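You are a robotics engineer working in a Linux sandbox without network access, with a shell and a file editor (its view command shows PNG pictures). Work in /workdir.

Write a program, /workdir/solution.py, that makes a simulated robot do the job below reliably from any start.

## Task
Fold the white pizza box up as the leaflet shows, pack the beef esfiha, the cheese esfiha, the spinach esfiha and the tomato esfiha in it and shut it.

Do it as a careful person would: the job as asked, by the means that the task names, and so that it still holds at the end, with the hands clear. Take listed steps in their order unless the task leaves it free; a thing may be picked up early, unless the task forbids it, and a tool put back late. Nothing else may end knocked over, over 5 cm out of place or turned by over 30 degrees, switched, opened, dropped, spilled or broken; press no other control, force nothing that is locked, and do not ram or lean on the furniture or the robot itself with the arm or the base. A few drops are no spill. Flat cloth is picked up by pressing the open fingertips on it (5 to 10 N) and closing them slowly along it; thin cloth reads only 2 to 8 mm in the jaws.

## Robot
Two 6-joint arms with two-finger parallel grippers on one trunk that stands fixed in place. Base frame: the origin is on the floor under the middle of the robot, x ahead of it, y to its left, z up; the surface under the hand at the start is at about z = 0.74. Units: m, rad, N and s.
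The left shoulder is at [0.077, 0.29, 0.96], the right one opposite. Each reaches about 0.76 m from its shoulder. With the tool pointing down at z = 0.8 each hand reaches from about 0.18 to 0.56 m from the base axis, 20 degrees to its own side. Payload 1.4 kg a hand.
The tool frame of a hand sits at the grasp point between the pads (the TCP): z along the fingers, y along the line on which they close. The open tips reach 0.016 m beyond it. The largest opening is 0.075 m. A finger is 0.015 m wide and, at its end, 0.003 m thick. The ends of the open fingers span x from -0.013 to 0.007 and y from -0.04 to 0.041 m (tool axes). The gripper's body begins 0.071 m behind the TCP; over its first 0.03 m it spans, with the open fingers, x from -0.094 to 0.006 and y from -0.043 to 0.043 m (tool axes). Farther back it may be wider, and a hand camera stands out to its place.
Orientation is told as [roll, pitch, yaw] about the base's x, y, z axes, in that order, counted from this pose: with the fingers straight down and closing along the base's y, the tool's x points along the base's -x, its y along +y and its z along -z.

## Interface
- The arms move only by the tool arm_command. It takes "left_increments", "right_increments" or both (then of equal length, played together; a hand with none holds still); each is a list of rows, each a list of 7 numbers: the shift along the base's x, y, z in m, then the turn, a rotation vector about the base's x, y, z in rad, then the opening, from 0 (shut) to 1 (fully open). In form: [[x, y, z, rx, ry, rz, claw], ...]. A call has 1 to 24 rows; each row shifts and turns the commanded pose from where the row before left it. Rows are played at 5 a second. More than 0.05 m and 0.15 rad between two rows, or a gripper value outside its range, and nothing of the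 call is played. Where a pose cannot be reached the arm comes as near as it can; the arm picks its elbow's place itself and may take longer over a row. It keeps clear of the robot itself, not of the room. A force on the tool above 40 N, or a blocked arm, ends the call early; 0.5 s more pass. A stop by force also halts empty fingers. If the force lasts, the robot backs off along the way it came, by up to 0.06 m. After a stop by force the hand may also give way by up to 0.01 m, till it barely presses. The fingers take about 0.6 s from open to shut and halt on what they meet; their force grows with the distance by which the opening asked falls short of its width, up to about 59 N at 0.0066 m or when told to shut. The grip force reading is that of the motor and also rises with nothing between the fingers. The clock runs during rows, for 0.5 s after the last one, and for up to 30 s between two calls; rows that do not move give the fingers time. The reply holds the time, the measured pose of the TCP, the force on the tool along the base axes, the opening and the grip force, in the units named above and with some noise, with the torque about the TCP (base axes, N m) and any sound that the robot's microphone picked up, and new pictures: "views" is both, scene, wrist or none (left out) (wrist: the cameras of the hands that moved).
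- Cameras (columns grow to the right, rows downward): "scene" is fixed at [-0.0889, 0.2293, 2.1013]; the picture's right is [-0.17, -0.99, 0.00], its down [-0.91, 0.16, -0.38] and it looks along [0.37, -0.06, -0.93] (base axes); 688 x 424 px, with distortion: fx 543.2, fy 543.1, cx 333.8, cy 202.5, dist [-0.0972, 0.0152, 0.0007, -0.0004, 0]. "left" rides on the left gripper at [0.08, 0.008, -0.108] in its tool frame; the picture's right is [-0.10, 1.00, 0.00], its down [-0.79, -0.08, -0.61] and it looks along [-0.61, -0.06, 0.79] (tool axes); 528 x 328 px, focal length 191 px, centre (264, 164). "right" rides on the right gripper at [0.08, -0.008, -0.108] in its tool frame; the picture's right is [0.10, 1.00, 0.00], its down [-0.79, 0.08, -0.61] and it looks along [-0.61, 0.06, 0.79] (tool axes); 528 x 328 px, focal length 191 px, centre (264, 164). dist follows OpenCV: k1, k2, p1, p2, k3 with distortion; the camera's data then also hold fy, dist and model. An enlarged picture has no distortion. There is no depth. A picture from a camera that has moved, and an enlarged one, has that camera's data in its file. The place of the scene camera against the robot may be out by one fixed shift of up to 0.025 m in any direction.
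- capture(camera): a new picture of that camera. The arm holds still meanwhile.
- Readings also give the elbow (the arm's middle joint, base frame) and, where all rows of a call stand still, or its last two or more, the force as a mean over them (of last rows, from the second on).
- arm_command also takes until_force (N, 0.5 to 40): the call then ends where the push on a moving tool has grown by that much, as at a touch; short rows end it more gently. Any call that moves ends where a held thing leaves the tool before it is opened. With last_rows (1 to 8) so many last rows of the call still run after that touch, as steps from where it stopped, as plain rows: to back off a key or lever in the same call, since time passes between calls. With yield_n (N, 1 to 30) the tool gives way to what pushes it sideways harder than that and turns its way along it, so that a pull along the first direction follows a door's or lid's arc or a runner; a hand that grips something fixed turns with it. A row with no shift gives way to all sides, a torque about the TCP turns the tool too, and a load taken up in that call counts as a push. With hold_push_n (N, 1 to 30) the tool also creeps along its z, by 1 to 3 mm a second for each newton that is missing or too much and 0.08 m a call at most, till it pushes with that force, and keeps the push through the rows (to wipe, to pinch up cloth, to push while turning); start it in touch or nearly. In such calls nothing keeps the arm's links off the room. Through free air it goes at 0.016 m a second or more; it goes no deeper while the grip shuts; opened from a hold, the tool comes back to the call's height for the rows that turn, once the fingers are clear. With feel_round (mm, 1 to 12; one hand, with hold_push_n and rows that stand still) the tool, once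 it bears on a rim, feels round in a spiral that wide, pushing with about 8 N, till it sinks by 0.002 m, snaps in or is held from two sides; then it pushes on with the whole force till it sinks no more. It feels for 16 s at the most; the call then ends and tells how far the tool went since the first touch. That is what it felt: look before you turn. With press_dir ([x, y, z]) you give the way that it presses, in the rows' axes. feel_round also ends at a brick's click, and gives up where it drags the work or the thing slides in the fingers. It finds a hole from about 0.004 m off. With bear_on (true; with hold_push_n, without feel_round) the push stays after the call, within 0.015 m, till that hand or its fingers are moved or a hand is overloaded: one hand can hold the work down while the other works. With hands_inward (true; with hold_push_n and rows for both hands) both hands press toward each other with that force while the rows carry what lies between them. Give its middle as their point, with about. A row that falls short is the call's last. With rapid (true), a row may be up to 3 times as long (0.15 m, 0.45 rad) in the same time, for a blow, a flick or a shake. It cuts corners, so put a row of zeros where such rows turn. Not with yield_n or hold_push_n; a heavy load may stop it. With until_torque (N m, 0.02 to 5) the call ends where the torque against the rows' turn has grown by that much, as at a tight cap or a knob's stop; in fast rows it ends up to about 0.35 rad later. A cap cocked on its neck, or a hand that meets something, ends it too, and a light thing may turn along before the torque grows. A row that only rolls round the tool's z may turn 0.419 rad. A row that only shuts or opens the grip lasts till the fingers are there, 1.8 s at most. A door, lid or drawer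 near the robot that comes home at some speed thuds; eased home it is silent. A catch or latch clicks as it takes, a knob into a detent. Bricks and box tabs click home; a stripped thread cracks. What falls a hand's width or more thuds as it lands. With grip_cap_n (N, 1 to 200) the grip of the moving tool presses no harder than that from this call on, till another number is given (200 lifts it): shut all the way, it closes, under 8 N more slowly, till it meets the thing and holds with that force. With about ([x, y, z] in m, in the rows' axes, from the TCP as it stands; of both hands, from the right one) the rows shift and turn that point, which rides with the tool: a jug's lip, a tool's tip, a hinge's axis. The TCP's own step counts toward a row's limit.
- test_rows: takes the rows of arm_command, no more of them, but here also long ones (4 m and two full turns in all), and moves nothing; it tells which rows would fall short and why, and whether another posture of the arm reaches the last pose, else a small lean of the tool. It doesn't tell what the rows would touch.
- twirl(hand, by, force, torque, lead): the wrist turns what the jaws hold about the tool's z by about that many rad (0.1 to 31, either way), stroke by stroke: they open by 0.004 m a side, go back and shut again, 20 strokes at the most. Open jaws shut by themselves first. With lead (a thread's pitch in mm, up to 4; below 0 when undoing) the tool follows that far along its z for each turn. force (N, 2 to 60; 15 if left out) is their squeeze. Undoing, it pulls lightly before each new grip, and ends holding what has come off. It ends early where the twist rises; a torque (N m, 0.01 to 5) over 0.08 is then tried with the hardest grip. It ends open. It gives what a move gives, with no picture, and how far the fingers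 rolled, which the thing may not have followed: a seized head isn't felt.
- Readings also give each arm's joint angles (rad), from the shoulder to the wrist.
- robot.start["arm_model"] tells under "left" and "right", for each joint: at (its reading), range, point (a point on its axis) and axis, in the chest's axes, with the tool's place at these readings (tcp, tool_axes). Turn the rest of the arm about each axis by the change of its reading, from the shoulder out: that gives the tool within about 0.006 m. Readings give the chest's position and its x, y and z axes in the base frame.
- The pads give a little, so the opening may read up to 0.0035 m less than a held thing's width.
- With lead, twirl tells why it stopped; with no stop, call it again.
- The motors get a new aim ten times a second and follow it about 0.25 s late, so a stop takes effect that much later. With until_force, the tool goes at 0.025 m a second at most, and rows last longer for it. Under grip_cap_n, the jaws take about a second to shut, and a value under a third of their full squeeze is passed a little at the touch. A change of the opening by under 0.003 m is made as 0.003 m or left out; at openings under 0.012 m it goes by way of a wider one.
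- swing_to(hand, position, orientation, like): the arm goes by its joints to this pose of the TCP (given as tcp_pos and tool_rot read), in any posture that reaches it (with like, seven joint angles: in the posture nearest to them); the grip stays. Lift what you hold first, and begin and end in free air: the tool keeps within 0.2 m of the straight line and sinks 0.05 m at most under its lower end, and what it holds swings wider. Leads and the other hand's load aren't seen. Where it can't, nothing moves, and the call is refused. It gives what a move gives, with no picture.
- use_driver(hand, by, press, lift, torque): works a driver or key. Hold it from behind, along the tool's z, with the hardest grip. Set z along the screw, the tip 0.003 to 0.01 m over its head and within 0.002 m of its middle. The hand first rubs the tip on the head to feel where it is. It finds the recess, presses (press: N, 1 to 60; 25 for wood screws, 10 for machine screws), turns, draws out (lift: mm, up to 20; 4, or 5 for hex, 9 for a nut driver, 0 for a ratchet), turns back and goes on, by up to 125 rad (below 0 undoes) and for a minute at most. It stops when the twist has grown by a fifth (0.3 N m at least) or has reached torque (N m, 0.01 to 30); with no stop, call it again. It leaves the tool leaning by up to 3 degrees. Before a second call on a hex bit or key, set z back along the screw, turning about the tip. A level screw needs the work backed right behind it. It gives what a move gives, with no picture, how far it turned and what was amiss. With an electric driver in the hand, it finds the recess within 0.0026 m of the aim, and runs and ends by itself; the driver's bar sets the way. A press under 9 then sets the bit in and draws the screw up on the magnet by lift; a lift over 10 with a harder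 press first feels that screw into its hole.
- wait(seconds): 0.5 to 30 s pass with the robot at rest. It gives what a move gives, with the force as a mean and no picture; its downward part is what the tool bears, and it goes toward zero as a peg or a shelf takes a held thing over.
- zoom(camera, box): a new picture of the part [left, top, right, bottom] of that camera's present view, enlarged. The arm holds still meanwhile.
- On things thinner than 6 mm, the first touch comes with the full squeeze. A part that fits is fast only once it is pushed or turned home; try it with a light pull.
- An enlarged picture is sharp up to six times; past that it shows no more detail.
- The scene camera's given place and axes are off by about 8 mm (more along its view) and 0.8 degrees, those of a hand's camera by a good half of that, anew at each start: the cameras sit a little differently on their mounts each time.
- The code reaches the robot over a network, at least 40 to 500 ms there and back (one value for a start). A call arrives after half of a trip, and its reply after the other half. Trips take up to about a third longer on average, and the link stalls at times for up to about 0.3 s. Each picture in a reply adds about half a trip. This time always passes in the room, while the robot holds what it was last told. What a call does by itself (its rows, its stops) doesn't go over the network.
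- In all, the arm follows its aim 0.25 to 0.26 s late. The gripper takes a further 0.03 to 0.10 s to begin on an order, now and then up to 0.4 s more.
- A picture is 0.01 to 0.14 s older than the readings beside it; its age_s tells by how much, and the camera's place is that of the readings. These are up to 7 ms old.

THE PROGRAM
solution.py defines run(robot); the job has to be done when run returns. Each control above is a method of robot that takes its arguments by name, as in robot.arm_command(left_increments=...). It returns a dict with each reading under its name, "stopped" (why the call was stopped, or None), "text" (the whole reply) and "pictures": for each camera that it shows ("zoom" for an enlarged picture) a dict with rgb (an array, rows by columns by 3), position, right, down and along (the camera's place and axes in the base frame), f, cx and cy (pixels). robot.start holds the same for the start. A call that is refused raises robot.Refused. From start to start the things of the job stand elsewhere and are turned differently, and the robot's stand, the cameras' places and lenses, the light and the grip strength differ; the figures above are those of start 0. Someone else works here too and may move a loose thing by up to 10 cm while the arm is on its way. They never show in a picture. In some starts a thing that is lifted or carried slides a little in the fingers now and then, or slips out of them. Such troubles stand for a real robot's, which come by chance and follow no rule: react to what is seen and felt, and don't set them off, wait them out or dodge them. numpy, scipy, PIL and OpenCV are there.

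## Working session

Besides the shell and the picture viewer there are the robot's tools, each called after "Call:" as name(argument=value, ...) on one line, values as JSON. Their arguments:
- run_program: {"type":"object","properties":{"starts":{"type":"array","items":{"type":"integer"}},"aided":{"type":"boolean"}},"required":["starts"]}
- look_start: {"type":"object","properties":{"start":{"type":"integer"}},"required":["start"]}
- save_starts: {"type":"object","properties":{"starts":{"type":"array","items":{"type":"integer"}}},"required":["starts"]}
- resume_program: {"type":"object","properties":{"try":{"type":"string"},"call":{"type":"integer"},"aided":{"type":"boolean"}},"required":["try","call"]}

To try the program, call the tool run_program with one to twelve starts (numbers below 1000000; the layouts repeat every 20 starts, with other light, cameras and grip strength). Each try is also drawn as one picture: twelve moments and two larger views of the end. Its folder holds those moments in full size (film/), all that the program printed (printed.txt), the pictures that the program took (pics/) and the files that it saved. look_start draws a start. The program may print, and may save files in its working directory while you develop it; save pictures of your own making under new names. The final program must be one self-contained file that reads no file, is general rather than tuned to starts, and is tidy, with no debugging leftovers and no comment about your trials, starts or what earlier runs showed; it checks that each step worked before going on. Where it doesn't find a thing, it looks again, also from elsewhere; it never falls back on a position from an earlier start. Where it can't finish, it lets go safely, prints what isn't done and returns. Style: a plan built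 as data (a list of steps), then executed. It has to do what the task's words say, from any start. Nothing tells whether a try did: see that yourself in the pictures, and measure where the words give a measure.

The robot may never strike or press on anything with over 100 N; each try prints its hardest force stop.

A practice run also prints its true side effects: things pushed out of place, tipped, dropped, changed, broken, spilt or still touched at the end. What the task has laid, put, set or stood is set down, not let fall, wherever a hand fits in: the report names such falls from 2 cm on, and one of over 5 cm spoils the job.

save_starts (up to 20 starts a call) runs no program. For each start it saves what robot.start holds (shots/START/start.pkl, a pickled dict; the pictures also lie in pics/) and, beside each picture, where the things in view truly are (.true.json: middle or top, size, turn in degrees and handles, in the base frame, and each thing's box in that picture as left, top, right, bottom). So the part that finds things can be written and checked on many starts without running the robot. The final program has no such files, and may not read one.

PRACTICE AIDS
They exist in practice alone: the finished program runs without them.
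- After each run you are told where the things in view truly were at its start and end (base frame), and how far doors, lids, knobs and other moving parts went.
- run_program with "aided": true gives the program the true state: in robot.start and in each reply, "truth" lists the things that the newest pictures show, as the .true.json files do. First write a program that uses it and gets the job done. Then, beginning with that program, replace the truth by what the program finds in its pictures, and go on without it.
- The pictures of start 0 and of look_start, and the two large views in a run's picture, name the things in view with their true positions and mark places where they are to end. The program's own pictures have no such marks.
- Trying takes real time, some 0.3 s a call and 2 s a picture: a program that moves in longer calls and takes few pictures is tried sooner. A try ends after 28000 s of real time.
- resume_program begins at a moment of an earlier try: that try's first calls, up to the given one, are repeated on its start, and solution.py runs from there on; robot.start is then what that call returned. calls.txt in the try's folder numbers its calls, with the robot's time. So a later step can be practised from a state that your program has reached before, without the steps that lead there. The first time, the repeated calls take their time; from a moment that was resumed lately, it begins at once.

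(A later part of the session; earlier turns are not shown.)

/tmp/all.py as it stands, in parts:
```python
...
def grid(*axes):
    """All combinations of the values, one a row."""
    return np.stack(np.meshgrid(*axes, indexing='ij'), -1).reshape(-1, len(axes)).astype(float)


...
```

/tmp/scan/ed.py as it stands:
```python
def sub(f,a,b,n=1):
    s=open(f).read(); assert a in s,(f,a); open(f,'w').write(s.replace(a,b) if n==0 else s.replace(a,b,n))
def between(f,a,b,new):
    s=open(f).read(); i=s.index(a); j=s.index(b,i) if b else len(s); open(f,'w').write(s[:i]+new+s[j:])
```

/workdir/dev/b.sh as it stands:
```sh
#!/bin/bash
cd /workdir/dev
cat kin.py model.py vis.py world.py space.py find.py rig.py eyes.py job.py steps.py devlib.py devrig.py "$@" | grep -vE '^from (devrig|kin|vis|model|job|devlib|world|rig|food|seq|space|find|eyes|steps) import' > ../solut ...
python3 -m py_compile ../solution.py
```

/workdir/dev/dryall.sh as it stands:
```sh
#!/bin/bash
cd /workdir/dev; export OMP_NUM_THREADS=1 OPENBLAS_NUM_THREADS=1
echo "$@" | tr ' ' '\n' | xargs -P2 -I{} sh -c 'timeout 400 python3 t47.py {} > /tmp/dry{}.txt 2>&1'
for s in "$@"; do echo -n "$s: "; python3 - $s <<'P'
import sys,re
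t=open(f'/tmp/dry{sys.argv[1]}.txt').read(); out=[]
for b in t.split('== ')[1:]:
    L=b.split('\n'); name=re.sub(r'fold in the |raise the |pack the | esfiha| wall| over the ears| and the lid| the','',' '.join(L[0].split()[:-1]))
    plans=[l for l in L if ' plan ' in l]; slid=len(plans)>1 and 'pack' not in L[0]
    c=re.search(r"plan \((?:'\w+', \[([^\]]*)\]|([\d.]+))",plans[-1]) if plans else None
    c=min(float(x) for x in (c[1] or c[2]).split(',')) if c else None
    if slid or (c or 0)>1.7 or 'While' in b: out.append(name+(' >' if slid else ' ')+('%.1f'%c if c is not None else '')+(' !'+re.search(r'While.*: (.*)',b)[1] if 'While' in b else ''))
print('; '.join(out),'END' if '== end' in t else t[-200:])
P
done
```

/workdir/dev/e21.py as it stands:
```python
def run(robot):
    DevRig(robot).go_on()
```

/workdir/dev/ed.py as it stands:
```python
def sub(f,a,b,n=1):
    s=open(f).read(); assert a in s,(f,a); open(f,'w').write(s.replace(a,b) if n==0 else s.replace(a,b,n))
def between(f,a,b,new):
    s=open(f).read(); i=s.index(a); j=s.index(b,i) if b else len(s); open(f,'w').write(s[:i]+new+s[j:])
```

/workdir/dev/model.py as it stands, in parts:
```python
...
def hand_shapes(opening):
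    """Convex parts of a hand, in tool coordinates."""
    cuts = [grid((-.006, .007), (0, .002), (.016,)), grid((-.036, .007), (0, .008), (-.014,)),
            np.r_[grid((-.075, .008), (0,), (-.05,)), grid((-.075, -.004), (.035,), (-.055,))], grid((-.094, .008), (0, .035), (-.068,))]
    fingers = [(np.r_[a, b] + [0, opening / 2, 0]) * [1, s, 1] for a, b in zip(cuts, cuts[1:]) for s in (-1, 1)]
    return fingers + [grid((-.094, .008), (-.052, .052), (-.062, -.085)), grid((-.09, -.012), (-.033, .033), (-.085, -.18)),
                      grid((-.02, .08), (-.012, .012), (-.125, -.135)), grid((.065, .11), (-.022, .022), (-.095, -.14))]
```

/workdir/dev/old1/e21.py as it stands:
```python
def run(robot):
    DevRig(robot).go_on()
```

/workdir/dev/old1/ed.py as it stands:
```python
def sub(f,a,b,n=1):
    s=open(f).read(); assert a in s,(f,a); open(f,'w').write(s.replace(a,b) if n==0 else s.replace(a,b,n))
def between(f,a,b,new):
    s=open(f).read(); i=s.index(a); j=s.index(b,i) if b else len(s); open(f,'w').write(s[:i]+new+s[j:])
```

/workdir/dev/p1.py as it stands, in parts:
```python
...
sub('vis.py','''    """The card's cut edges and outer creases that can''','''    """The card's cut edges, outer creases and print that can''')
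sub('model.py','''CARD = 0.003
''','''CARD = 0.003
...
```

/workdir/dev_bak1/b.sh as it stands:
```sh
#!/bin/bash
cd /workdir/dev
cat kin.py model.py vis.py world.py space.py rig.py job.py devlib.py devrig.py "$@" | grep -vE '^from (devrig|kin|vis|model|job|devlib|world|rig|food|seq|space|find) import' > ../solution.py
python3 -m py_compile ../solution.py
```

```bash
cd /workdir/dev && python3 - <<'P'
from ed import *
sub('model.py','grid((.065, .11), (-.022, .022), (-.095, -.14))','grid((.06, .116), (-.03, .03), (-.088, -.146))')
P
./dryall.sh 2 3 5 6 8 9 10 11 12 14 2>&1 | cut -c1-250; grep -A3 "near wing" /tmp/dry2.txt | cut -c1-150
```

```text
2: near side 30.0 >0.8; far back ear 30.0 >1.2; near wing 2.3 >1.3; far wing 30.0 >0.5 END
3: far side 22.6 >0.4; near wing 5.9 >1.8 END
5: far side 30.0 >0.3; far wing 4.6 >0.6; near wing 6.0 >1.2 END
6: far side 30.0 >0.4; near wing 5.9 >1.7 END
8: far side 12.9 >0.4; near wing 30.0 >1.5 END
9: near side 24.5 >1.6; far wing 3.0 >0.5; near wing 6.0 >1.5 END
10: near side 2.9 2.9; far side 21.6 >0.5; far front ear 1.9 >1.0; near wing 17.3 >1.5; far wing 13.4 >0.9 END
11: far side 30.0 >0.4; near wing 5.9 >1.7 END
12: near side 2.9 >1.4; far wing 1.9 >0.6; near wing 6.0 >1.7 END
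14: near wing 5.4 >1.5 END
== fold in the near wing 2.3 73s
149 plan (0.0, 'left', 'sideN', array([1., 0., 0.])) 
157 box [370.  50.  -7.]  
157 plan ('left', [1.28], array([10.,  0.,  5., 15.]), array([ -0.5, 205.2])) 
```

```bash
cd /workdir/dev && for s in 3 6 11 12 9 10; do echo "# $s"; grep -A4 "near wing" /tmp/dry$s.txt | grep -E "box|plan" | cut -c1-150; done; grep -B1 -A3 "near side" /tmp/dry10.txt | cut -c1-150
```

```text
# 3
152 plan (0.0, 'left', 'sideN', array([1., 0., 0.])) 
160 box [390.  95. -14.]  
160 plan ('left', [1.75], array([30.,  0.,  5., 15.]), array([-19.2, 219.6])) 
174 box [390.  95. -14.]  wingN=89(+0)
# 6
152 plan (0.0, 'left', 'sideN', array([1., 0., 0.])) 
160 box [390.  95. -14.]  
160 plan ('left', [1.74], array([30.,  0.,  5., 15.]), array([-19.2, 219.5])) 
174 box [390.  95. -14.]  wingN=89(+0)
# 11
152 plan (0.0, 'left', 'sideN', array([1., 0., 0.])) 
160 box [390.  95. -14.]  
160 plan ('left', [1.74], array([30.,  0.,  5., 15.]), array([-19.2, 219.5])) 
174 box [390.  95. -14.]  wingN=89(+0)
# 12
167 plan (0.0, 'left', 'sideN', array([1., 0., 0.])) 
175 box [390.  95. -14.]  
175 plan ('left', [1.74], array([30.,  0.,  5., 15.]), array([-19.2, 219.6])) 
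189 box [390.  95. -14.]  wingN=89(+0)
# 9
166 plan (0.0, 'left', 'sideN', array([1., 0., 0.])) 
174 box [360. 110. -14.]  
174 plan ('left', [1.51], array([30.,  0.,  5., 15.]), array([ -5.2, 216.7])) 
188 box [360. 110. -14.]  wingN=89(+0)
# 10
147 plan (0.0, 'left', 'sideN', array([0., 0., 0.])) 
155 box [410.  65. -21.]  
155 plan ('left', [1.46], array([30.,  0.,  5., 15.]), array([-19.2, 219.8])) 
169 box [410.  65. -21.]  wingN=89(+0)
######### 10
== raise the near side wall 2.9 9s
22 plan ('left', [2.86, 9.2], array([ 0.,  1., 10., 15.]), array([ -4.6, -61.3])) 
34 box [510. 199.  18.]  sideN=89(+0) fearN=-16(+0) bearN=-16(+0)
== raise the far side wall 21.6 14s
```

```bash
cd /workdir/dev && ./b.sh e21.py
```

```text
(no output)
```

Call:
run_program(starts=[62,66,70,75,61,64,69,71,79,67,73,68], aided=true)

```text
start 62: the program ran to its end; ended at 1218 s after 622 calls; force stops 0; side effects: none; picture: runs/084_start62/film.png
truly, at the start (base frame, m): white pizza box middle [0.276, 0.16, 0.741], turned 9.0 degrees; beef esfiha middle [0.431, -0.145, 0.752], turned 109.0 degrees; white pizza box inside top [0.276, 0.161, 0.743], turned 9.0 degrees; cheese esfiha middle [0.385, -0.22, 0.752], turned 179.0 degrees; spinach esfiha middle [0.302, -0.19, 0.752], turned -111.0 degrees; tomato esfiha middle [0.256, -0.265, 0.752], turned -41.0 degrees; white pizza box wall top middle [0.3, 0.014, 0.741], turned to -0.0 degrees (shut 90.0, open 0.0); white pizza box front wall middle [0.296, 0.041, 0.741], turned to -0.0 degrees (shut 90.0, open 0.0); white pizza box inner wall middle [0.305, -0.013, 0.741], turned to 0.0 degrees (shut 90.0, open 0.0); white pizza box left front ear middle [0.182, 0.02, 0.741], turned to -0.0 degrees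 (shut 90.0, open 0.0); white pizza box right front ear middle [0.41, 0.058, 0.741], turned to -0.0 degrees (shut 90.0, open 0.0); white pizza box left side middle [0.162, 0.141, 0.741], turned to 0.0 degrees (shut 90.0, open 0.0); esfiha tray middle [0.344, -0.205, 0.744], turned 109.0 degrees; white pizza box right side middle [0.39, 0.179, 0.741], turned to 0.0 degrees (shut 90.0, open 0.0); white pizza box back wall middle [0.256, 0.279, 0.741], turned to -0.0 degrees (shut 90.0, open 0.0); white pizza box right back ear middle [0.37, 0.297, 0.741], turned to 0.0 degrees (shut 90.0, open 0.0)
truly, at the end (base frame, m): white pizza box middle [0.345, 0.102, 0.741], turned -2.0 degrees; white pizza box back wall middle [0.348, 0.199, 0.766], turned to 89.4 degrees (shut 90.0, open 0.0); white pizza box left lid wing middle [0.257, 0.108, 0.767], turned to 89.1 degrees (shut 90.0, open 0.0); white pizza box lid middle [0.345, 0.107, 0.786], turned to 92.7 degrees (shut 90.0, open 0.0); white pizza box left side middle [0.253, 0.105, 0.766], turned to 89.4 degrees (shut 90.0, open 0.0); white pizza box right back ear middle [0.412, 0.192, 0.766], turned to 91.8 degrees (shut 90.0, open 0.0); white pizza box wall top middle [0.342, 0.008, 0.79], turned to 79.8 degrees (shut 90.0, open 0.0); white pizza box right side middle [0.436, 0.099, 0.766], turned to 89.5 degrees (shut 90.0, open 0.0); esfiha tray middle [0.343, -0.205, 0.744], turned 109.0 degrees; white pizza box inner wall middle [0.342, 0.012, 0.767], turned to 99.2 degrees (shut 90.0, open 0.0); white pizza box front wall middle [0.341, 0.005, 0.766], turned to 89.5 degrees (shut 90.0, open 0.0)
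truly, parts that move: white pizza box wall top turns from 90 (shut) to 0 (open) degrees: -0 at the start, -0.4 to 97.6 on the way, 79.8 at the end; white pizza box front wall turns from 90 (shut) to 0 (open) degrees: -0 at the start, -2.2 to 90.7 on the way, 89.5 at the end; white pizza box inner wall turns from 90 (shut) to 0 (open) degrees: 0 at the start, 0 to 108.9 on the way, 99.2 at the end; white pizza box left front ear turns from 90 (shut) to 0 (open) degrees: -0 at the start, -31.5 to 160.5 on the way, 89.6 at the end; white pizza box right front ear turns from 90 (shut) to 0 (open) degrees: -0 at the start, -26.9 to 155.4 on the way, 89.6 at the end; white pizza box left side turns from 90 (shut) to 0 (open) degrees: 0 at the start, 0 to 147.5 on the way, 89.4 at the end; white pizza box right side turns from 90 (shut) to 0 (open) degrees: 0 at the start, 0 to 145.8 on the way, 89.5 at the end; white pizza box back wall turns from 90 (shut) to 0 (open) degrees: -0 at the start, -0.8 to 90.5 on the way, 89.4 at the end
TIME 1505 cpu 194 sim 1218 {'arm_command': 897, 'wait': 103, 'capture': 46, 'zoom': 2}

start 66: the program ran to its end; ended at 1377 s after 695 calls; force stops 0; side effects: none; picture: runs/084_start66/film.png
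truly, at the start (base frame, m): white pizza box middle [0.512, 0.13, 0.741], turned 9.0 degrees; beef esfiha middle [0.42, -0.204, 0.752], turned -97.0 degrees; white pizza box inside top [0.512, 0.131, 0.743], turned 9.0 degrees; cheese esfiha middle [0.495, -0.157, 0.752], turned -27.0 degrees; spinach esfiha middle [0.555, -0.221, 0.752], turned 43.0 degrees; tomato esfiha middle [0.63, -0.174, 0.752], turned 113.0 degrees; white pizza box left side middle [0.398, 0.112, 0.741], turned to 0.0 degrees (shut 90.0, open 0.0); white pizza box left front ear middle [0.417, -0.009, 0.741], turned to -0.0 degrees (shut 90.0, open 0.0); white pizza box left back ear middle [0.379, 0.23, 0.741], turned to 0.0 degrees (shut 90.0, open 0.0); esfiha tray middle [0.525, -0.189, 0.744], turned -97.0 degrees; white pizza box front wall middle [0.531, 0.01, 0.741], turned to -0.0 degrees (shut 90.0, open 0.0); white pizza box wall top middle [0.535, -0.017, 0.741], turned to -0.0 degrees (shut 90.0, open 0.0); white pizza box inner wall middle [0.539, -0.043, 0.741], turned to 0.0 degrees (shut 90.0, open 0.0); white pizza box back wall middle [0.493, 0.249, 0.741], turned to -0.0 degrees (shut 90.0, open 0.0); white pizza box left lid wing middle [0.37, 0.35, 0.741], turned to 0.0 degrees (shut 90.0, open 0.0); white pizza box lid middle [0.475, 0.363, 0.741], turned to 0.0 degrees (shut 90.0, open 0.0)
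truly, at the end (base frame, m): white pizza box middle [0.354, 0.095, 0.741], turned 1.0 degrees; white pizza box inside top [0.354, 0.097, 0.743], turned 1.0 degrees; white pizza box left back ear middle [0.288, 0.188, 0.766], turned to 89.5 degrees (shut 90.0, open 0.0); white pizza box back wall middle [0.352, 0.193, 0.766], turned to 87.9 degrees (shut 90.0, open 0.0); white pizza box left lid wing middle [0.267, 0.098, 0.768], turned to 90.9 degrees (shut 90.0, open 0.0); white pizza box lid middle [0.353, 0.102, 0.787], turned to 93.5 degrees (shut 90.0, open 0.0); white pizza box left side middle [0.262, 0.094, 0.766], turned to 89.5 degrees (shut 90.0, open 0.0); white pizza box wall top middle [0.355, 0.002, 0.79], turned to 79.2 degrees (shut 90.0, open 0.0); white pizza box right side middle [0.445, 0.096, 0.766], turned to 89.5 degrees (shut 90.0, open 0.0); white pizza box inner wall middle [0.355, 0.005, 0.767], turned to 99.8 degrees (shut 90.0, open 0.0); white pizza box front wall middle [0.355, -0.002, 0.766], turned to 89.5 degrees (shut 90.0, open 0.0); white pizza box right front ear middle [0.417, 0.002, 0.766], turned to 89.6 degrees (shut 90.0, open 0.0); esfiha tray middle [0.525, -0.19, 0.744], turned -97.0 degrees
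truly, parts that move: white pizza box left side turns from 90 (shut) to 0 (open) degrees: 0 at the start, 0 to 146.8 on the way, 89.5 at the end; white pizza box left front ear turns from 90 (shut) to 0 (open) degrees: -0 at the start, -28.2 to 157.5 on the way, 89.6 at the end; white pizza box left back ear turns from 90 (shut) to 0 (open) degrees: 0 at the start, -28.1 to 163 on the way, 89.5 at the end; white pizza box front wall turns from 90 (shut) to 0 (open) degrees: -0 at the start, -1 to 90.5 on the way, 89.5 at the end; white pizza box wall top turns from 90 (shut) to 0 (open) degrees: -0 at the start, -0.2 to 97 on the way, 79.2 at the end; white pizza box inner wall turns from 90 (shut) to 0 (open) degrees: 0 at the start, -0.1 to 109.1 on the way, 99.8 at the end; white pizza box back wall turns from 90 (shut) to 0 (open) degrees: -0 at the start, -0.5 to 90.5 on the way, 87.9 at the end; white pizza box left lid wing turns from 90 (shut) to 0 (open) degrees: 0 at the start, 0 to 164.4 on the way, 90.9 at the end
While trying to roll the front wall over the ears: the edge slipped off the finger.
While trying to fold in the near wing: no clear way for the hands.
TIME 1841 cpu 242 sim 1377 {'arm_command': 1116, 'wait': 123, 'capture': 58, 'zoom': 2}

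start 70: the program ran to its end; ended at 1392 s after 647 calls; force stops 0; side effects: none; picture: runs/084_start70/film.png
truly, at the start (base frame, m): white pizza box middle [0.51, 0.199, 0.741], turned 18.0 degrees; beef esfiha middle [0.468, -0.176, 0.752], turned -85.0 degrees; white pizza box inside top [0.51, 0.201, 0.743], turned 18.0 degrees; cheese esfiha middle [0.531, -0.115, 0.752], turned -15.0 degrees; spinach esfiha middle [0.604, -0.165, 0.752], turned 55.0 degrees; tomato esfiha middle [0.667, -0.104, 0.752], turned 125.0 degrees; white pizza box left side middle [0.4, 0.164, 0.741], turned to 0.0 degrees (shut 90.0, open 0.0); white pizza box left back ear middle [0.364, 0.278, 0.741], turned to 0.0 degrees (shut 90.0, open 0.0); white pizza box left front ear middle [0.438, 0.047, 0.741], turned to -0.0 degrees (shut 90.0, open 0.0); white pizza box back wall middle [0.473, 0.314, 0.741], turned to -0.0 degrees (shut 90.0, open 0.0); white pizza box front wall middle [0.547, 0.084, 0.741], turned to -0.0 degrees (shut 90.0, open 0.0); white pizza box wall top middle [0.556, 0.058, 0.741], turned to -0.0 degrees (shut 90.0, open 0.0); white pizza box inner wall middle [0.564, 0.033, 0.741], turned to 0.0 degrees (shut 90.0, open 0.0); white pizza box left lid wing middle [0.336, 0.395, 0.741], turned to 0.0 degrees (shut 90.0, open 0.0); white pizza box right side middle [0.62, 0.235, 0.741], turned to 0.0 degrees (shut 90.0, open 0.0); white pizza box lid middle [0.438, 0.424, 0.741], turned to 0.0 degrees (shut 90.0, open 0.0)
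truly, at the end (base frame, m): white pizza box middle [0.408, 0.1, 0.741], turned 1.0 degrees; white pizza box inside top [0.408, 0.102, 0.743], turned 1.0 degrees; white pizza box left back ear middle [0.343, 0.193, 0.766], turned to 89.5 degrees (shut 90.0, open 0.0); white pizza box back wall middle [0.407, 0.198, 0.766], turned to 88.3 degrees (shut 90.0, open 0.0); white pizza box left lid wing middle [0.322, 0.103, 0.767], turned to 93.0 degrees (shut 90.0, open 0.0); white pizza box left side middle [0.316, 0.099, 0.766], turned to 89.5 degrees (shut 90.0, open 0.0); white pizza box lid middle [0.408, 0.107, 0.786], turned to 93.8 degrees (shut 90.0, open 0.0); white pizza box right back ear middle [0.472, 0.194, 0.766], turned to 90.7 degrees (shut 90.0, open 0.0); white pizza box right lid wing middle [0.493, 0.105, 0.767], turned to 95.1 degrees (shut 90.0, open 0.0); white pizza box wall top middle [0.409, 0.007, 0.79], turned to 79.3 degrees (shut 90.0, open 0.0); white pizza box right side middle [0.5, 0.101, 0.766], turned to 89.6 degrees (shut 90.0, open 0.0); white pizza box lid flap middle [0.409, 0.015, 0.763], turned to 86.1 degrees (shut 90.0, open 0.0); white pizza box inner wall middle [0.409, 0.011, 0.767], turned to 99.7 degrees (shut 90.0, open 0.0); white pizza box front wall middle [0.409, 0.003, 0.766], turned to 89.5 degrees (shut 90.0, open 0.0); white pizza box right front ear middle [0.471, 0.007, 0.766], turned to 89.6 degrees (shut 90.0, open 0.0)
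truly, parts that move: white pizza box left side turns from 90 (shut) to 0 (open) degrees: 0 at the start, 0 to 146.4 on the way, 89.5 at the end; white pizza box left back ear turns from 90 (shut) to 0 (open) degrees: 0 at the start, -27.9 to 163.8 on the way, 89.5 at the end; white pizza box left front ear turns from 90 (shut) to 0 (open) degrees: -0 at the start, -27.9 to 162 on the way, 89.6 at the end; white pizza box back wall turns from 90 (shut) to 0 (open) degrees: -0 at the start, -1.4 to 90.5 on the way, 88.3 at the end; white pizza box front wall turns from 90 (shut) to 0 (open) degrees: -0 at the start, -6.6 to 90.7 on the way, 89.5 at the end; white pizza box wall top turns from 90 (shut) to 0 (open) degrees: -0 at the start, -0.4 to 97.5 on the way, 79.3 at the end; white pizza box inner wall turns from 90 (shut) to 0 (open) degrees: 0 at the start, 0 to 109.4 on the way, 99.7 at the end; white pizza box left lid wing turns from 90 (shut) to 0 (open) degrees: 0 at the start, 0 to 167.4 on the way, 93 at the end
TIME 1673 cpu 195 sim 1392 {'arm_command': 1030, 'wait': 123, 'capture': 62, 'zoom': 2}

start 75: the program ran to its end; ended at 1175 s after 614 calls; force stops 1, the hardest at 47 N; side effects: none; picture: runs/084_start75/film.png
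truly, at the start (base frame, m): white pizza box middle [0.414, 0.112, 0.741], turned -13.0 degrees; beef esfiha middle [0.56, -0.2, 0.752], turned 90.0 degrees; white pizza box inside top [0.415, 0.114, 0.743], turned -13.0 degrees; cheese esfiha middle [0.492, -0.257, 0.752], turned 160.0 degrees; spinach esfiha middle [0.424, -0.201, 0.752], turned -130.0 degrees; tomato esfiha middle [0.356, -0.258, 0.752], turned -60.0 degrees; white pizza box left front ear middle [0.275, 0.019, 0.741], turned to -0.0 degrees (shut 90.0, open 0.0); white pizza box left side middle [0.302, 0.138, 0.741], turned to 0.0 degrees (shut 90.0, open 0.0); white pizza box front wall middle [0.387, -0.005, 0.741], turned to -0.0 degrees (shut 90.0, open 0.0); white pizza box wall top middle [0.381, -0.032, 0.741], turned to -0.0 degrees (shut 90.0, open 0.0); white pizza box inner wall middle [0.375, -0.058, 0.741], turned to 0.0 degrees (shut 90.0, open 0.0); esfiha tray middle [0.458, -0.229, 0.744], turned 90.0 degrees; white pizza box left back ear middle [0.329, 0.255, 0.741], turned to 0.0 degrees (shut 90.0, open 0.0); white pizza box right front ear middle [0.5, -0.033, 0.741], turned to -0.0 degrees (shut 90.0, open 0.0); white pizza box back wall middle [0.441, 0.23, 0.741], turned to -0.0 degrees (shut 90.0, open 0.0); white pizza box right side middle [0.527, 0.086, 0.741], turned to 0.0 degrees (shut 90.0, open 0.0)
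truly, at the end (base frame, m): white pizza box middle [0.35, 0.088, 0.741], turned -13.0 degrees; white pizza box left back ear middle [0.307, 0.193, 0.766], turned to 89.3 degrees (shut 90.0, open 0.0); white pizza box back wall middle [0.371, 0.183, 0.766], turned to 86.9 degrees (shut 90.0, open 0.0); white pizza box lid middle [0.352, 0.095, 0.799], turned to 87.2 degrees (shut 90.0, open 0.0); white pizza box left lid wing middle [0.266, 0.109, 0.78], turned to 89.2 degrees (shut 90.0, open 0.0); white pizza box right back ear middle [0.434, 0.165, 0.766], turned to 89.3 degrees (shut 90.0, open 0.0); white pizza box left side middle [0.26, 0.108, 0.766], turned to 88.8 degrees (shut 90.0, open 0.0); white pizza box right side middle [0.44, 0.068, 0.766], turned to 89.2 degrees (shut 90.0, open 0.0); white pizza box wall top middle [0.33, -0.004, 0.79], turned to 80.5 degrees (shut 90.0, open 0.0); white pizza box inner wall middle [0.331, 0.0, 0.767], turned to 98.5 degrees (shut 90.0, open 0.0); white pizza box front wall middle [0.329, -0.007, 0.766], turned to 89.5 degrees (shut 90.0, open 0.0); esfiha tray middle [0.458, -0.229, 0.744], turned 91.0 degrees
truly, parts that move: white pizza box left front ear turns from 90 (shut) to 0 (open) degrees: -0 at the start, -28.1 to 159.6 on the way, 89.6 at the end; white pizza box left side turns from 90 (shut) to 0 (open) degrees: 0 at the start, 0 to 146.8 on the way, 88.8 at the end; white pizza box front wall turns from 90 (shut) to 0 (open) degrees: -0 at the start, -2.4 to 90.8 on the way, 89.5 at the end; white pizza box wall top turns from 90 (shut) to 0 (open) degrees: -0 at the start, -0.3 to 97.7 on the way, 80.5 at the end; white pizza box inner wall turns from 90 (shut) to 0 (open) degrees: 0 at the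 start, -0.1 to 108.3 on the way, 98.5 at the end; white pizza box left back ear turns from 90 (shut) to 0 (open) degrees: 0 at the start, -28 to 163.7 on the way, 89.3 at the end; white pizza box right front ear turns from 90 (shut) to 0 (open) degrees: -0 at the start, -25.1 to 153 on the way, 89.6 at the end; white pizza box back wall turns from 90 (shut) to 0 (open) degrees: -0 at the start, -2 to 90.5 on the way, 86.9 at the end
While trying to shut the lid: stopped in row 1 (right hand): the force on the tool passed its limit at 47 N (the readings are from after the stop); the commanded pose is now the measured one.
TIME 1391 cpu 179 sim 1175 {'arm_command': 837, 'wait': 94, 'capture': 45, 'zoom': 2}

start 61: the program ran to its end; ended at 1246 s after 628 calls; force stops 0; side effects: none; picture: runs/084_start61/film.png
truly, at the start (base frame, m): white pizza box middle [0.283, 0.127, 0.741], turned 0.0 degrees; beef esfiha middle [0.278, -0.182, 0.752], turned -150.0 degrees; white pizza box inside top [0.283, 0.129, 0.743], turned 0.0 degrees; cheese esfiha middle [0.36, -0.213, 0.752], turned -80.0 degrees; spinach esfiha middle [0.345, -0.3, 0.752], turned -10.0 degrees; tomato esfiha middle [0.427, -0.331, 0.752], turned 60.0 degrees; white pizza box front wall middle [0.283, 0.007, 0.741], turned to -0.0 degrees (shut 90.0, open 0.0); white pizza box wall top middle [0.282, -0.021, 0.741], turned to -0.0 degrees (shut 90.0, open 0.0); white pizza box inner wall middle [0.282, -0.048, 0.741], turned to 0.0 degrees (shut 90.0, open 0.0); esfiha tray middle [0.352, -0.257, 0.744], turned -150.0 degrees; white pizza box left front ear middle [0.167, 0.005, 0.741], turned to -0.0 degrees (shut 90.0, open 0.0); white pizza box right front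 ear middle [0.398, 0.004, 0.741], turned to -0.0 degrees (shut 90.0, open 0.0); white pizza box left side middle [0.167, 0.128, 0.741], turned to 0.0 degrees (shut 90.0, open 0.0); white pizza box right side middle [0.399, 0.127, 0.741], turned to 0.0 degrees (shut 90.0, open 0.0); white pizza box back wall middle [0.284, 0.248, 0.741], turned to -0.0 degrees (shut 90.0, open 0.0); white pizza box left back ear middle [0.168, 0.248, 0.741], turned to 0.0 degrees (shut 90.0, open 0.0)
truly, at the end (base frame, m): white pizza box middle [0.383, 0.045, 0.741], turned -9.0 degrees; white pizza box left back ear middle [0.334, 0.147, 0.766], turned to 91.0 degrees (shut 90.0, open 0.0); white pizza box left lid wing middle [0.298, 0.063, 0.77], turned to 89.5 degrees (shut 90.0, open 0.0); white pizza box left side middle [0.293, 0.06, 0.766], turned to 89.5 degrees (shut 90.0, open 0.0); white pizza box back wall middle [0.399, 0.141, 0.766], turned to 87.6 degrees (shut 90.0, open 0.0); white pizza box lid middle [0.384, 0.052, 0.788], turned to 93.0 degrees (shut 90.0, open 0.0); white pizza box wall top middle [0.368, -0.047, 0.79], turned to 80.7 degrees (shut 90.0, open 0.0); esfiha tray middle [0.353, -0.256, 0.744], turned -150.0 degrees; white pizza box inner wall middle [0.368, -0.044, 0.767], turned to 98.4 degrees (shut 90.0, open 0.0); white pizza box right side middle [0.474, 0.03, 0.766], turned to 89.5 degrees (shut 90.0, open 0.0); white pizza box front wall middle [0.367, -0.051, 0.766], turned to 89.5 degrees (shut 90.0, open 0.0); sweet carousel leaflet middle [0.646, 0.368, 0.873], turned 90.0 degrees
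truly, parts that move: white pizza box front wall turns from 90 (shut) to 0 (open) degrees: -0 at the start, -0.1 to 90.7 on the way, 89.5 at the end; white pizza box wall top turns from 90 (shut) to 0 (open) degrees: -0 at the start, -0.3 to 97.3 on the way, 80.7 at the end; white pizza box inner wall turns from 90 (shut) to 0 (open) degrees: 0 at the start, 0 to 109.2 on the way, 98.4 at the end; white pizza box left front ear turns from 90 (shut) to 0 (open) degrees: -0 at the start, -27.9 to 162.6 on the way, 89.6 at the end; white pizza box right front ear turns from 90 (shut) to 0 (open) degrees: -0 at the start, -29.1 to 152.4 on the way, 89.6 at the end; white pizza box left side turns from 90 (shut) to 0 (open) degrees: 0 at the start, 0 to 146.5 on the way, 89.5 at the end; white pizza box right side turns from 90 (shut) to 0 (open) degrees: 0 at the start, 0 to 147 on the way, 89.5 at the end; white pizza box back wall turns from 90 (shut) to 0 (open) degrees: -0 at the start, -0.6 to 90.5 on the way, 87.6 at the end
TIME 1565 cpu 198 sim 1246 {'arm_command': 964, 'wait': 108, 'capture': 48, 'zoom': 2}

start 64: the program ran to its end; ended at 1337 s after 654 calls; force stops 0; side effects: none; picture: runs/084_start64/film.png
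truly, at the start (base frame, m): white pizza box middle [0.304, 0.214, 0.741], turned -24.0 degrees; beef esfiha middle [0.242, -0.148, 0.752], turned -86.0 degrees; white pizza box inside top [0.305, 0.216, 0.743], turned -24.0 degrees; cheese esfiha middle [0.305, -0.087, 0.752], turned -16.0 degrees; spinach esfiha middle [0.377, -0.138, 0.752], turned 54.0 degrees; tomato esfiha middle [0.441, -0.077, 0.752], turned 124.0 degrees; esfiha tray middle [0.341, -0.113, 0.744], turned -86.0 degrees; white pizza box right side middle [0.41, 0.167, 0.741], turned to 0.0 degrees (shut 90.0, open 0.0); white pizza box right front ear middle [0.359, 0.055, 0.741], turned to -0.0 degrees (shut 90.0, open 0.0); white pizza box back wall middle [0.353, 0.325, 0.741], turned to -0.0 degrees (shut 90.0, open 0.0); white pizza box front wall middle [0.255, 0.104, 0.741], turned to -0.0 degrees (shut 90.0, open 0.0); white pizza box right back ear middle [0.458, 0.277, 0.741], turned to 0.0 degrees (shut 90.0, open 0.0); white pizza box inner wall middle [0.233, 0.054, 0.741], turned to 0.0 degrees (shut 90.0, open 0.0); white pizza box wall top middle [0.244, 0.079, 0.741], turned to -0.0 degrees (shut 90.0, open 0.0); white pizza box left side middle [0.198, 0.261, 0.741], turned to 0.0 degrees (shut 90.0, open 0.0); white pizza box left back ear middle [0.248, 0.371, 0.741], turned to 0.0 degrees (shut 90.0, open 0.0)
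truly, at the end (base frame, m): white pizza box middle [0.362, 0.095, 0.741], turned -1.0 degrees; white pizza box left back ear middle [0.299, 0.19, 0.766], turned to 90.1 degrees (shut 90.0, open 0.0); white pizza box back wall middle [0.364, 0.193, 0.766], turned to 88.4 degrees (shut 90.0, open 0.0); white pizza box left lid wing middle [0.275, 0.101, 0.767], turned to 89.5 degrees (shut 90.0, open 0.0); white pizza box lid middle [0.362, 0.102, 0.786], turned to 93.6 degrees (shut 90.0, open 0.0); white pizza box left side middle [0.271, 0.097, 0.766], turned to 89.5 degrees (shut 90.0, open 0.0); white pizza box right back ear middle [0.428, 0.187, 0.766], turned to 90.9 degrees (shut 90.0, open 0.0); white pizza box right lid wing middle [0.449, 0.098, 0.767], turned to 92.3 degrees (shut 90.0, open 0.0); white pizza box wall top middle [0.361, 0.002, 0.79], turned to 81.0 degrees (shut 90.0, open 0.0); white pizza box right side middle [0.454, 0.094, 0.766], turned to 89.5 degrees (shut 90.0, open 0.0); white pizza box inner wall middle [0.361, 0.006, 0.767], turned to 98.1 degrees (shut 90.0, open 0.0); white pizza box front wall middle [0.361, -0.001, 0.766], turned to 89.5 degrees (shut 90.0, open 0.0); esfiha tray middle [0.34, -0.114, 0.744], turned -85.0 degrees
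truly, parts that move: white pizza box right side turns from 90 (shut) to 0 (open) degrees: 0 at the start, 0 to 146.8 on the way, 89.5 at the end; white pizza box right front ear turns from 90 (shut) to 0 (open) degrees: -0 at the start, -28.2 to 157.1 on the way, 89.6 at the end; white pizza box back wall turns from 90 (shut) to 0 (open) degrees: -0 at the start, -0.9 to 90.5 on the way, 88.4 at the end; white pizza box front wall turns from 90 (shut) to 0 (open) degrees: -0 at the start, -0.8 to 90.6 on the way, 89.5 at the end; white pizza box right back ear turns from 90 (shut) to 0 (open) degrees: 0 at the start, -28.1 to 161.7 on the way, 90.9 at the end; white pizza box inner wall turns from 90 (shut) to 0 (open) degrees: 0 at the start, 0 to 108.6 on the way, 98.1 at the end; white pizza box wall top turns from 90 (shut) to 0 (open) degrees: -0 at the start, -0.3 to 97.2 on the way, 81 at the end; white pizza box left side turns from 90 (shut) to 0 (open) degrees: 0 at the start, 0 to 146 on the way, 89.5 at the end
TIME 1787 cpu 253 sim 1337 {'arm_command': 1081, 'wait': 114, 'capture': 53, 'zoom': 2}

start 69: the program ran to its end; ended at 1232 s after 638 calls; force stops 0; side effects: none; picture: runs/084_start69/film.png
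truly, at the start (base frame, m): white pizza box middle [0.387, 0.103, 0.741], turned -14.0 degrees; beef esfiha middle [0.38, -0.26, 0.752], turned -77.0 degrees; white pizza box inside top [0.387, 0.105, 0.743], turned -14.0 degrees; cheese esfiha middle [0.433, -0.19, 0.752], turned -7.0 degrees; spinach esfiha middle [0.512, -0.229, 0.752], turned 63.0 degrees; tomato esfiha middle [0.565, -0.158, 0.752], turned 133.0 degrees; white pizza box left side middle [0.275, 0.131, 0.741], turned to 0.0 degrees (shut 90.0, open 0.0); white pizza box front wall middle [0.358, -0.014, 0.741], turned to -0.0 degrees (shut 90.0, open 0.0); white pizza box left front ear middle [0.245, 0.012, 0.741], turned to -0.0 degrees (shut 90.0, open 0.0); esfiha tray middle [0.472, -0.209, 0.744], turned -77.0 degrees; white pizza box inner wall middle [0.345, -0.067, 0.741], turned to 0.0 degrees (shut 90.0, open 0.0); white pizza box wall top middle [0.351, -0.04, 0.741], turned to -0.0 degrees (shut 90.0, open 0.0); white pizza box back wall middle [0.416, 0.221, 0.741], turned to -0.0 degrees (shut 90.0, open 0.0); white pizza box left back ear middle [0.304, 0.248, 0.741], turned to 0.0 degrees (shut 90.0, open 0.0); white pizza box right side middle [0.499, 0.076, 0.741], turned to 0.0 degrees (shut 90.0, open 0.0); white pizza box right front ear middle [0.47, -0.043, 0.741], turned to -0.0 degrees (shut 90.0, open 0.0)
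truly, at the end (base frame, m): white pizza box middle [0.379, 0.051, 0.741], turned -6.0 degrees; white pizza box inside top [0.379, 0.053, 0.743], turned -6.0 degrees; white pizza box left back ear middle [0.325, 0.151, 0.766], turned to 89.5 degrees (shut 90.0, open 0.0); white pizza box left lid wing middle [0.292, 0.065, 0.767], turned to 88.2 degrees (shut 90.0, open 0.0); white pizza box back wall middle [0.39, 0.148, 0.766], turned to 88.7 degrees (shut 90.0, open 0.0); white pizza box left side middle [0.288, 0.061, 0.766], turned to 89.5 degrees (shut 90.0, open 0.0); white pizza box lid middle [0.38, 0.057, 0.786], turned to 93.4 degrees (shut 90.0, open 0.0); white pizza box right back ear middle [0.454, 0.136, 0.766], turned to 91.1 degrees (shut 90.0, open 0.0); white pizza box wall top middle [0.369, -0.042, 0.79], turned to 79.9 degrees (shut 90.0, open 0.0); white pizza box lid flap middle [0.37, -0.034, 0.763], turned to 86.6 degrees (shut 90.0, open 0.0); white pizza box inner wall middle [0.369, -0.038, 0.767], turned to 99.1 degrees (shut 90.0, open 0.0); white pizza box right side middle [0.47, 0.041, 0.766], turned to 89.5 degrees (shut 90.0, open 0.0); white pizza box front wall middle [0.368, -0.045, 0.766], turned to 89.5 degrees (shut 90.0, open 0.0); esfiha tray middle [0.472, -0.209, 0.744], turned -77.0 degrees
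truly, parts that move: white pizza box left side turns from 90 (shut) to 0 (open) degrees: 0 at the start, 0 to 146.7 on the way, 89.5 at the end; white pizza box front wall turns from 90 (shut) to 0 (open) degrees: -0 at the start, -0.9 to 90.7 on the way, 89.5 at the end; white pizza box left front ear turns from 90 (shut) to 0 (open) degrees: -0 at the start, -27.9 to 159.9 on the way, 89.6 at the end; white pizza box inner wall turns from 90 (shut) to 0 (open) degrees: 0 at the start, 0 to 108.9 on the way, 99.1 at the end; white pizza box wall top turns from 90 (shut) to 0 (open) degrees: -0 at the start, -0.4 to 97.4 on the way, 79.9 at the end; white pizza box back wall turns from 90 (shut) to 0 (open) degrees: -0 at the start, -2 to 90.5 on the way, 88.7 at the end; white pizza box left back ear turns from 90 (shut) to 0 (open) degrees: 0 at the start, -27.9 to 163.3 on the way, 89.5 at the end; white pizza box right side turns from 90 (shut) to 0 (open) degrees: 0 at the start, 0 to 145.4 on the way, 89.5 at the end
TIME 1529 cpu 199 sim 1232 {'arm_command': 933, 'wait': 105, 'capture': 50, 'zoom': 2}

start 71: the program ran to its end; ended at 1318 s after 612 calls; force stops 0; side effects: none; picture: runs/084_start71/film.png
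truly, at the start (base frame, m): white pizza box middle [0.484, 0.151, 0.741], turned -15.0 degrees; beef esfiha middle [0.411, -0.235, 0.752], turned -76.0 degrees; white pizza box inside top [0.484, 0.153, 0.743], turned -15.0 degrees; cheese esfiha middle [0.464, -0.165, 0.752], turned -6.0 degrees; spinach esfiha middle [0.544, -0.203, 0.752], turned 64.0 degrees; tomato esfiha middle [0.596, -0.133, 0.752], turned 134.0 degrees; white pizza box left front ear middle [0.341, 0.062, 0.741], turned to -0.0 degrees (shut 90.0, open 0.0); white pizza box left side middle [0.372, 0.18, 0.741], turned to 0.0 degrees (shut 90.0, open 0.0); white pizza box front wall middle [0.454, 0.034, 0.741], turned to -0.0 degrees (shut 90.0, open 0.0); white pizza box wall top middle [0.447, 0.008, 0.741], turned to -0.0 degrees (shut 90.0, open 0.0); white pizza box inner wall middle [0.44, -0.019, 0.741], turned to 0.0 degrees (shut 90.0, open 0.0); esfiha tray middle [0.504, -0.184, 0.744], turned -76.0 degrees; white pizza box left back ear middle [0.403, 0.296, 0.741], turned to 0.0 degrees (shut 90.0, open 0.0); white pizza box right front ear middle [0.565, 0.003, 0.741], turned to -0.0 degrees (shut 90.0, open 0.0); white pizza box back wall middle [0.514, 0.268, 0.741], turned to -0.0 degrees (shut 90.0, open 0.0); white pizza box right side middle [0.596, 0.122, 0.741], turned to 0.0 degrees (shut 90.0, open 0.0)
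truly, at the end (base frame, m): white pizza box middle [0.399, 0.061, 0.741], turned -10.0 degrees; white pizza box inside top [0.4, 0.062, 0.743], turned -10.0 degrees; white pizza box left lid wing middle [0.315, 0.08, 0.767], turned to 90.3 degrees (shut 90.0, open 0.0); white pizza box left side middle [0.309, 0.077, 0.766], turned to 89.5 degrees (shut 90.0, open 0.0); white pizza box back wall middle [0.417, 0.157, 0.766], turned to 88.2 degrees (shut 90.0, open 0.0); white pizza box lid middle [0.401, 0.067, 0.786], turned to 93.9 degrees (shut 90.0, open 0.0); white pizza box right back ear middle [0.48, 0.141, 0.766], turned to 90.3 degrees (shut 90.0, open 0.0); white pizza box wall top middle [0.383, -0.031, 0.79], turned to 79.8 degrees (shut 90.0, open 0.0); white pizza box right lid wing middle [0.485, 0.049, 0.767], turned to 93.7 degrees (shut 90.0, open 0.0); white pizza box inner wall middle [0.383, -0.027, 0.767], turned to 99.2 degrees (shut 90.0, open 0.0); white pizza box right side middle [0.49, 0.044, 0.766], turned to 89.5 degrees (shut 90.0, open 0.0); white pizza box front wall middle [0.382, -0.034, 0.766], turned to 89.5 degrees (shut 90.0, open 0.0); esfiha tray middle [0.504, -0.184, 0.744], turned -76.0 degrees
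truly, parts that move: white pizza box left front ear turns from 90 (shut) to 0 (open) degrees: -0 at the start, -27.9 to 157 on the way, 89.6 at the end; white pizza box left side turns from 90 (shut) to 0 (open) degrees: 0 at the start, 0 to 146.6 on the way, 89.5 at the end; white pizza box front wall turns from 90 (shut) to 0 (open) degrees: -0 at the start, -2 to 90.7 on the way, 89.5 at the end; white pizza box wall top turns from 90 (shut) to 0 (open) degrees: -0 at the start, -0.3 to 97.5 on the way, 79.8 at the end; white pizza box inner wall turns from 90 (shut) to 0 (open) degrees: 0 at the start, 0 to 109.2 on the way, 99.2 at the end; white pizza box left back ear turns from 90 (shut) to 0 (open) degrees: 0 at the start, -27.9 to 163.3 on the way, 90.2 at the end; white pizza box right front ear turns from 90 (shut) to 0 (open) degrees: -0 at the start, -26.4 to 152 on the way, 89.6 at the end; white pizza box back wall turns from 90 (shut) to 0 (open) degrees: -0 at the start, -0.4 to 90.5 on the way, 88.2 at the end
TIME 1489 cpu 161 sim 1317 {'arm_command': 971, 'wait': 121, 'capture': 61, 'zoom': 3}

start 79: the program ran to its end; ended at 1255 s after 654 calls; force stops 0; side effects: none; picture: runs/084_start79/film.png
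truly, at the start (base frame, m): white pizza box middle [0.479, 0.188, 0.741], turned -5.0 degrees; beef esfiha middle [0.362, -0.235, 0.752], turned -87.0 degrees; white pizza box inside top [0.479, 0.19, 0.743], turned -5.0 degrees; cheese esfiha middle [0.427, -0.175, 0.752], turned -17.0 degrees; spinach esfiha middle [0.497, -0.228, 0.752], turned 53.0 degrees; tomato esfiha middle [0.563, -0.169, 0.752], turned 123.0 degrees; white pizza box left front ear middle [0.352, 0.077, 0.741], turned to -0.0 degrees (shut 90.0, open 0.0); white pizza box left side middle [0.364, 0.199, 0.741], turned to 0.0 degrees (shut 90.0, open 0.0); white pizza box front wall middle [0.467, 0.068, 0.741], turned to -0.0 degrees (shut 90.0, open 0.0); white pizza box wall top middle [0.465, 0.041, 0.741], turned to -0.0 degrees (shut 90.0, open 0.0); white pizza box inner wall middle [0.462, 0.014, 0.741], turned to 0.0 degrees (shut 90.0, open 0.0); esfiha tray middle [0.462, -0.202, 0.744], turned -87.0 degrees; white pizza box left back ear middle [0.375, 0.319, 0.741], turned to 0.0 degrees (shut 90.0, open 0.0); white pizza box right front ear middle [0.582, 0.055, 0.741], turned to -0.0 degrees (shut 90.0, open 0.0); white pizza box back wall middle [0.49, 0.309, 0.741], turned to -0.0 degrees (shut 90.0, open 0.0); white pizza box right side middle [0.594, 0.177, 0.741], turned to 0.0 degrees (shut 90.0, open 0.0)
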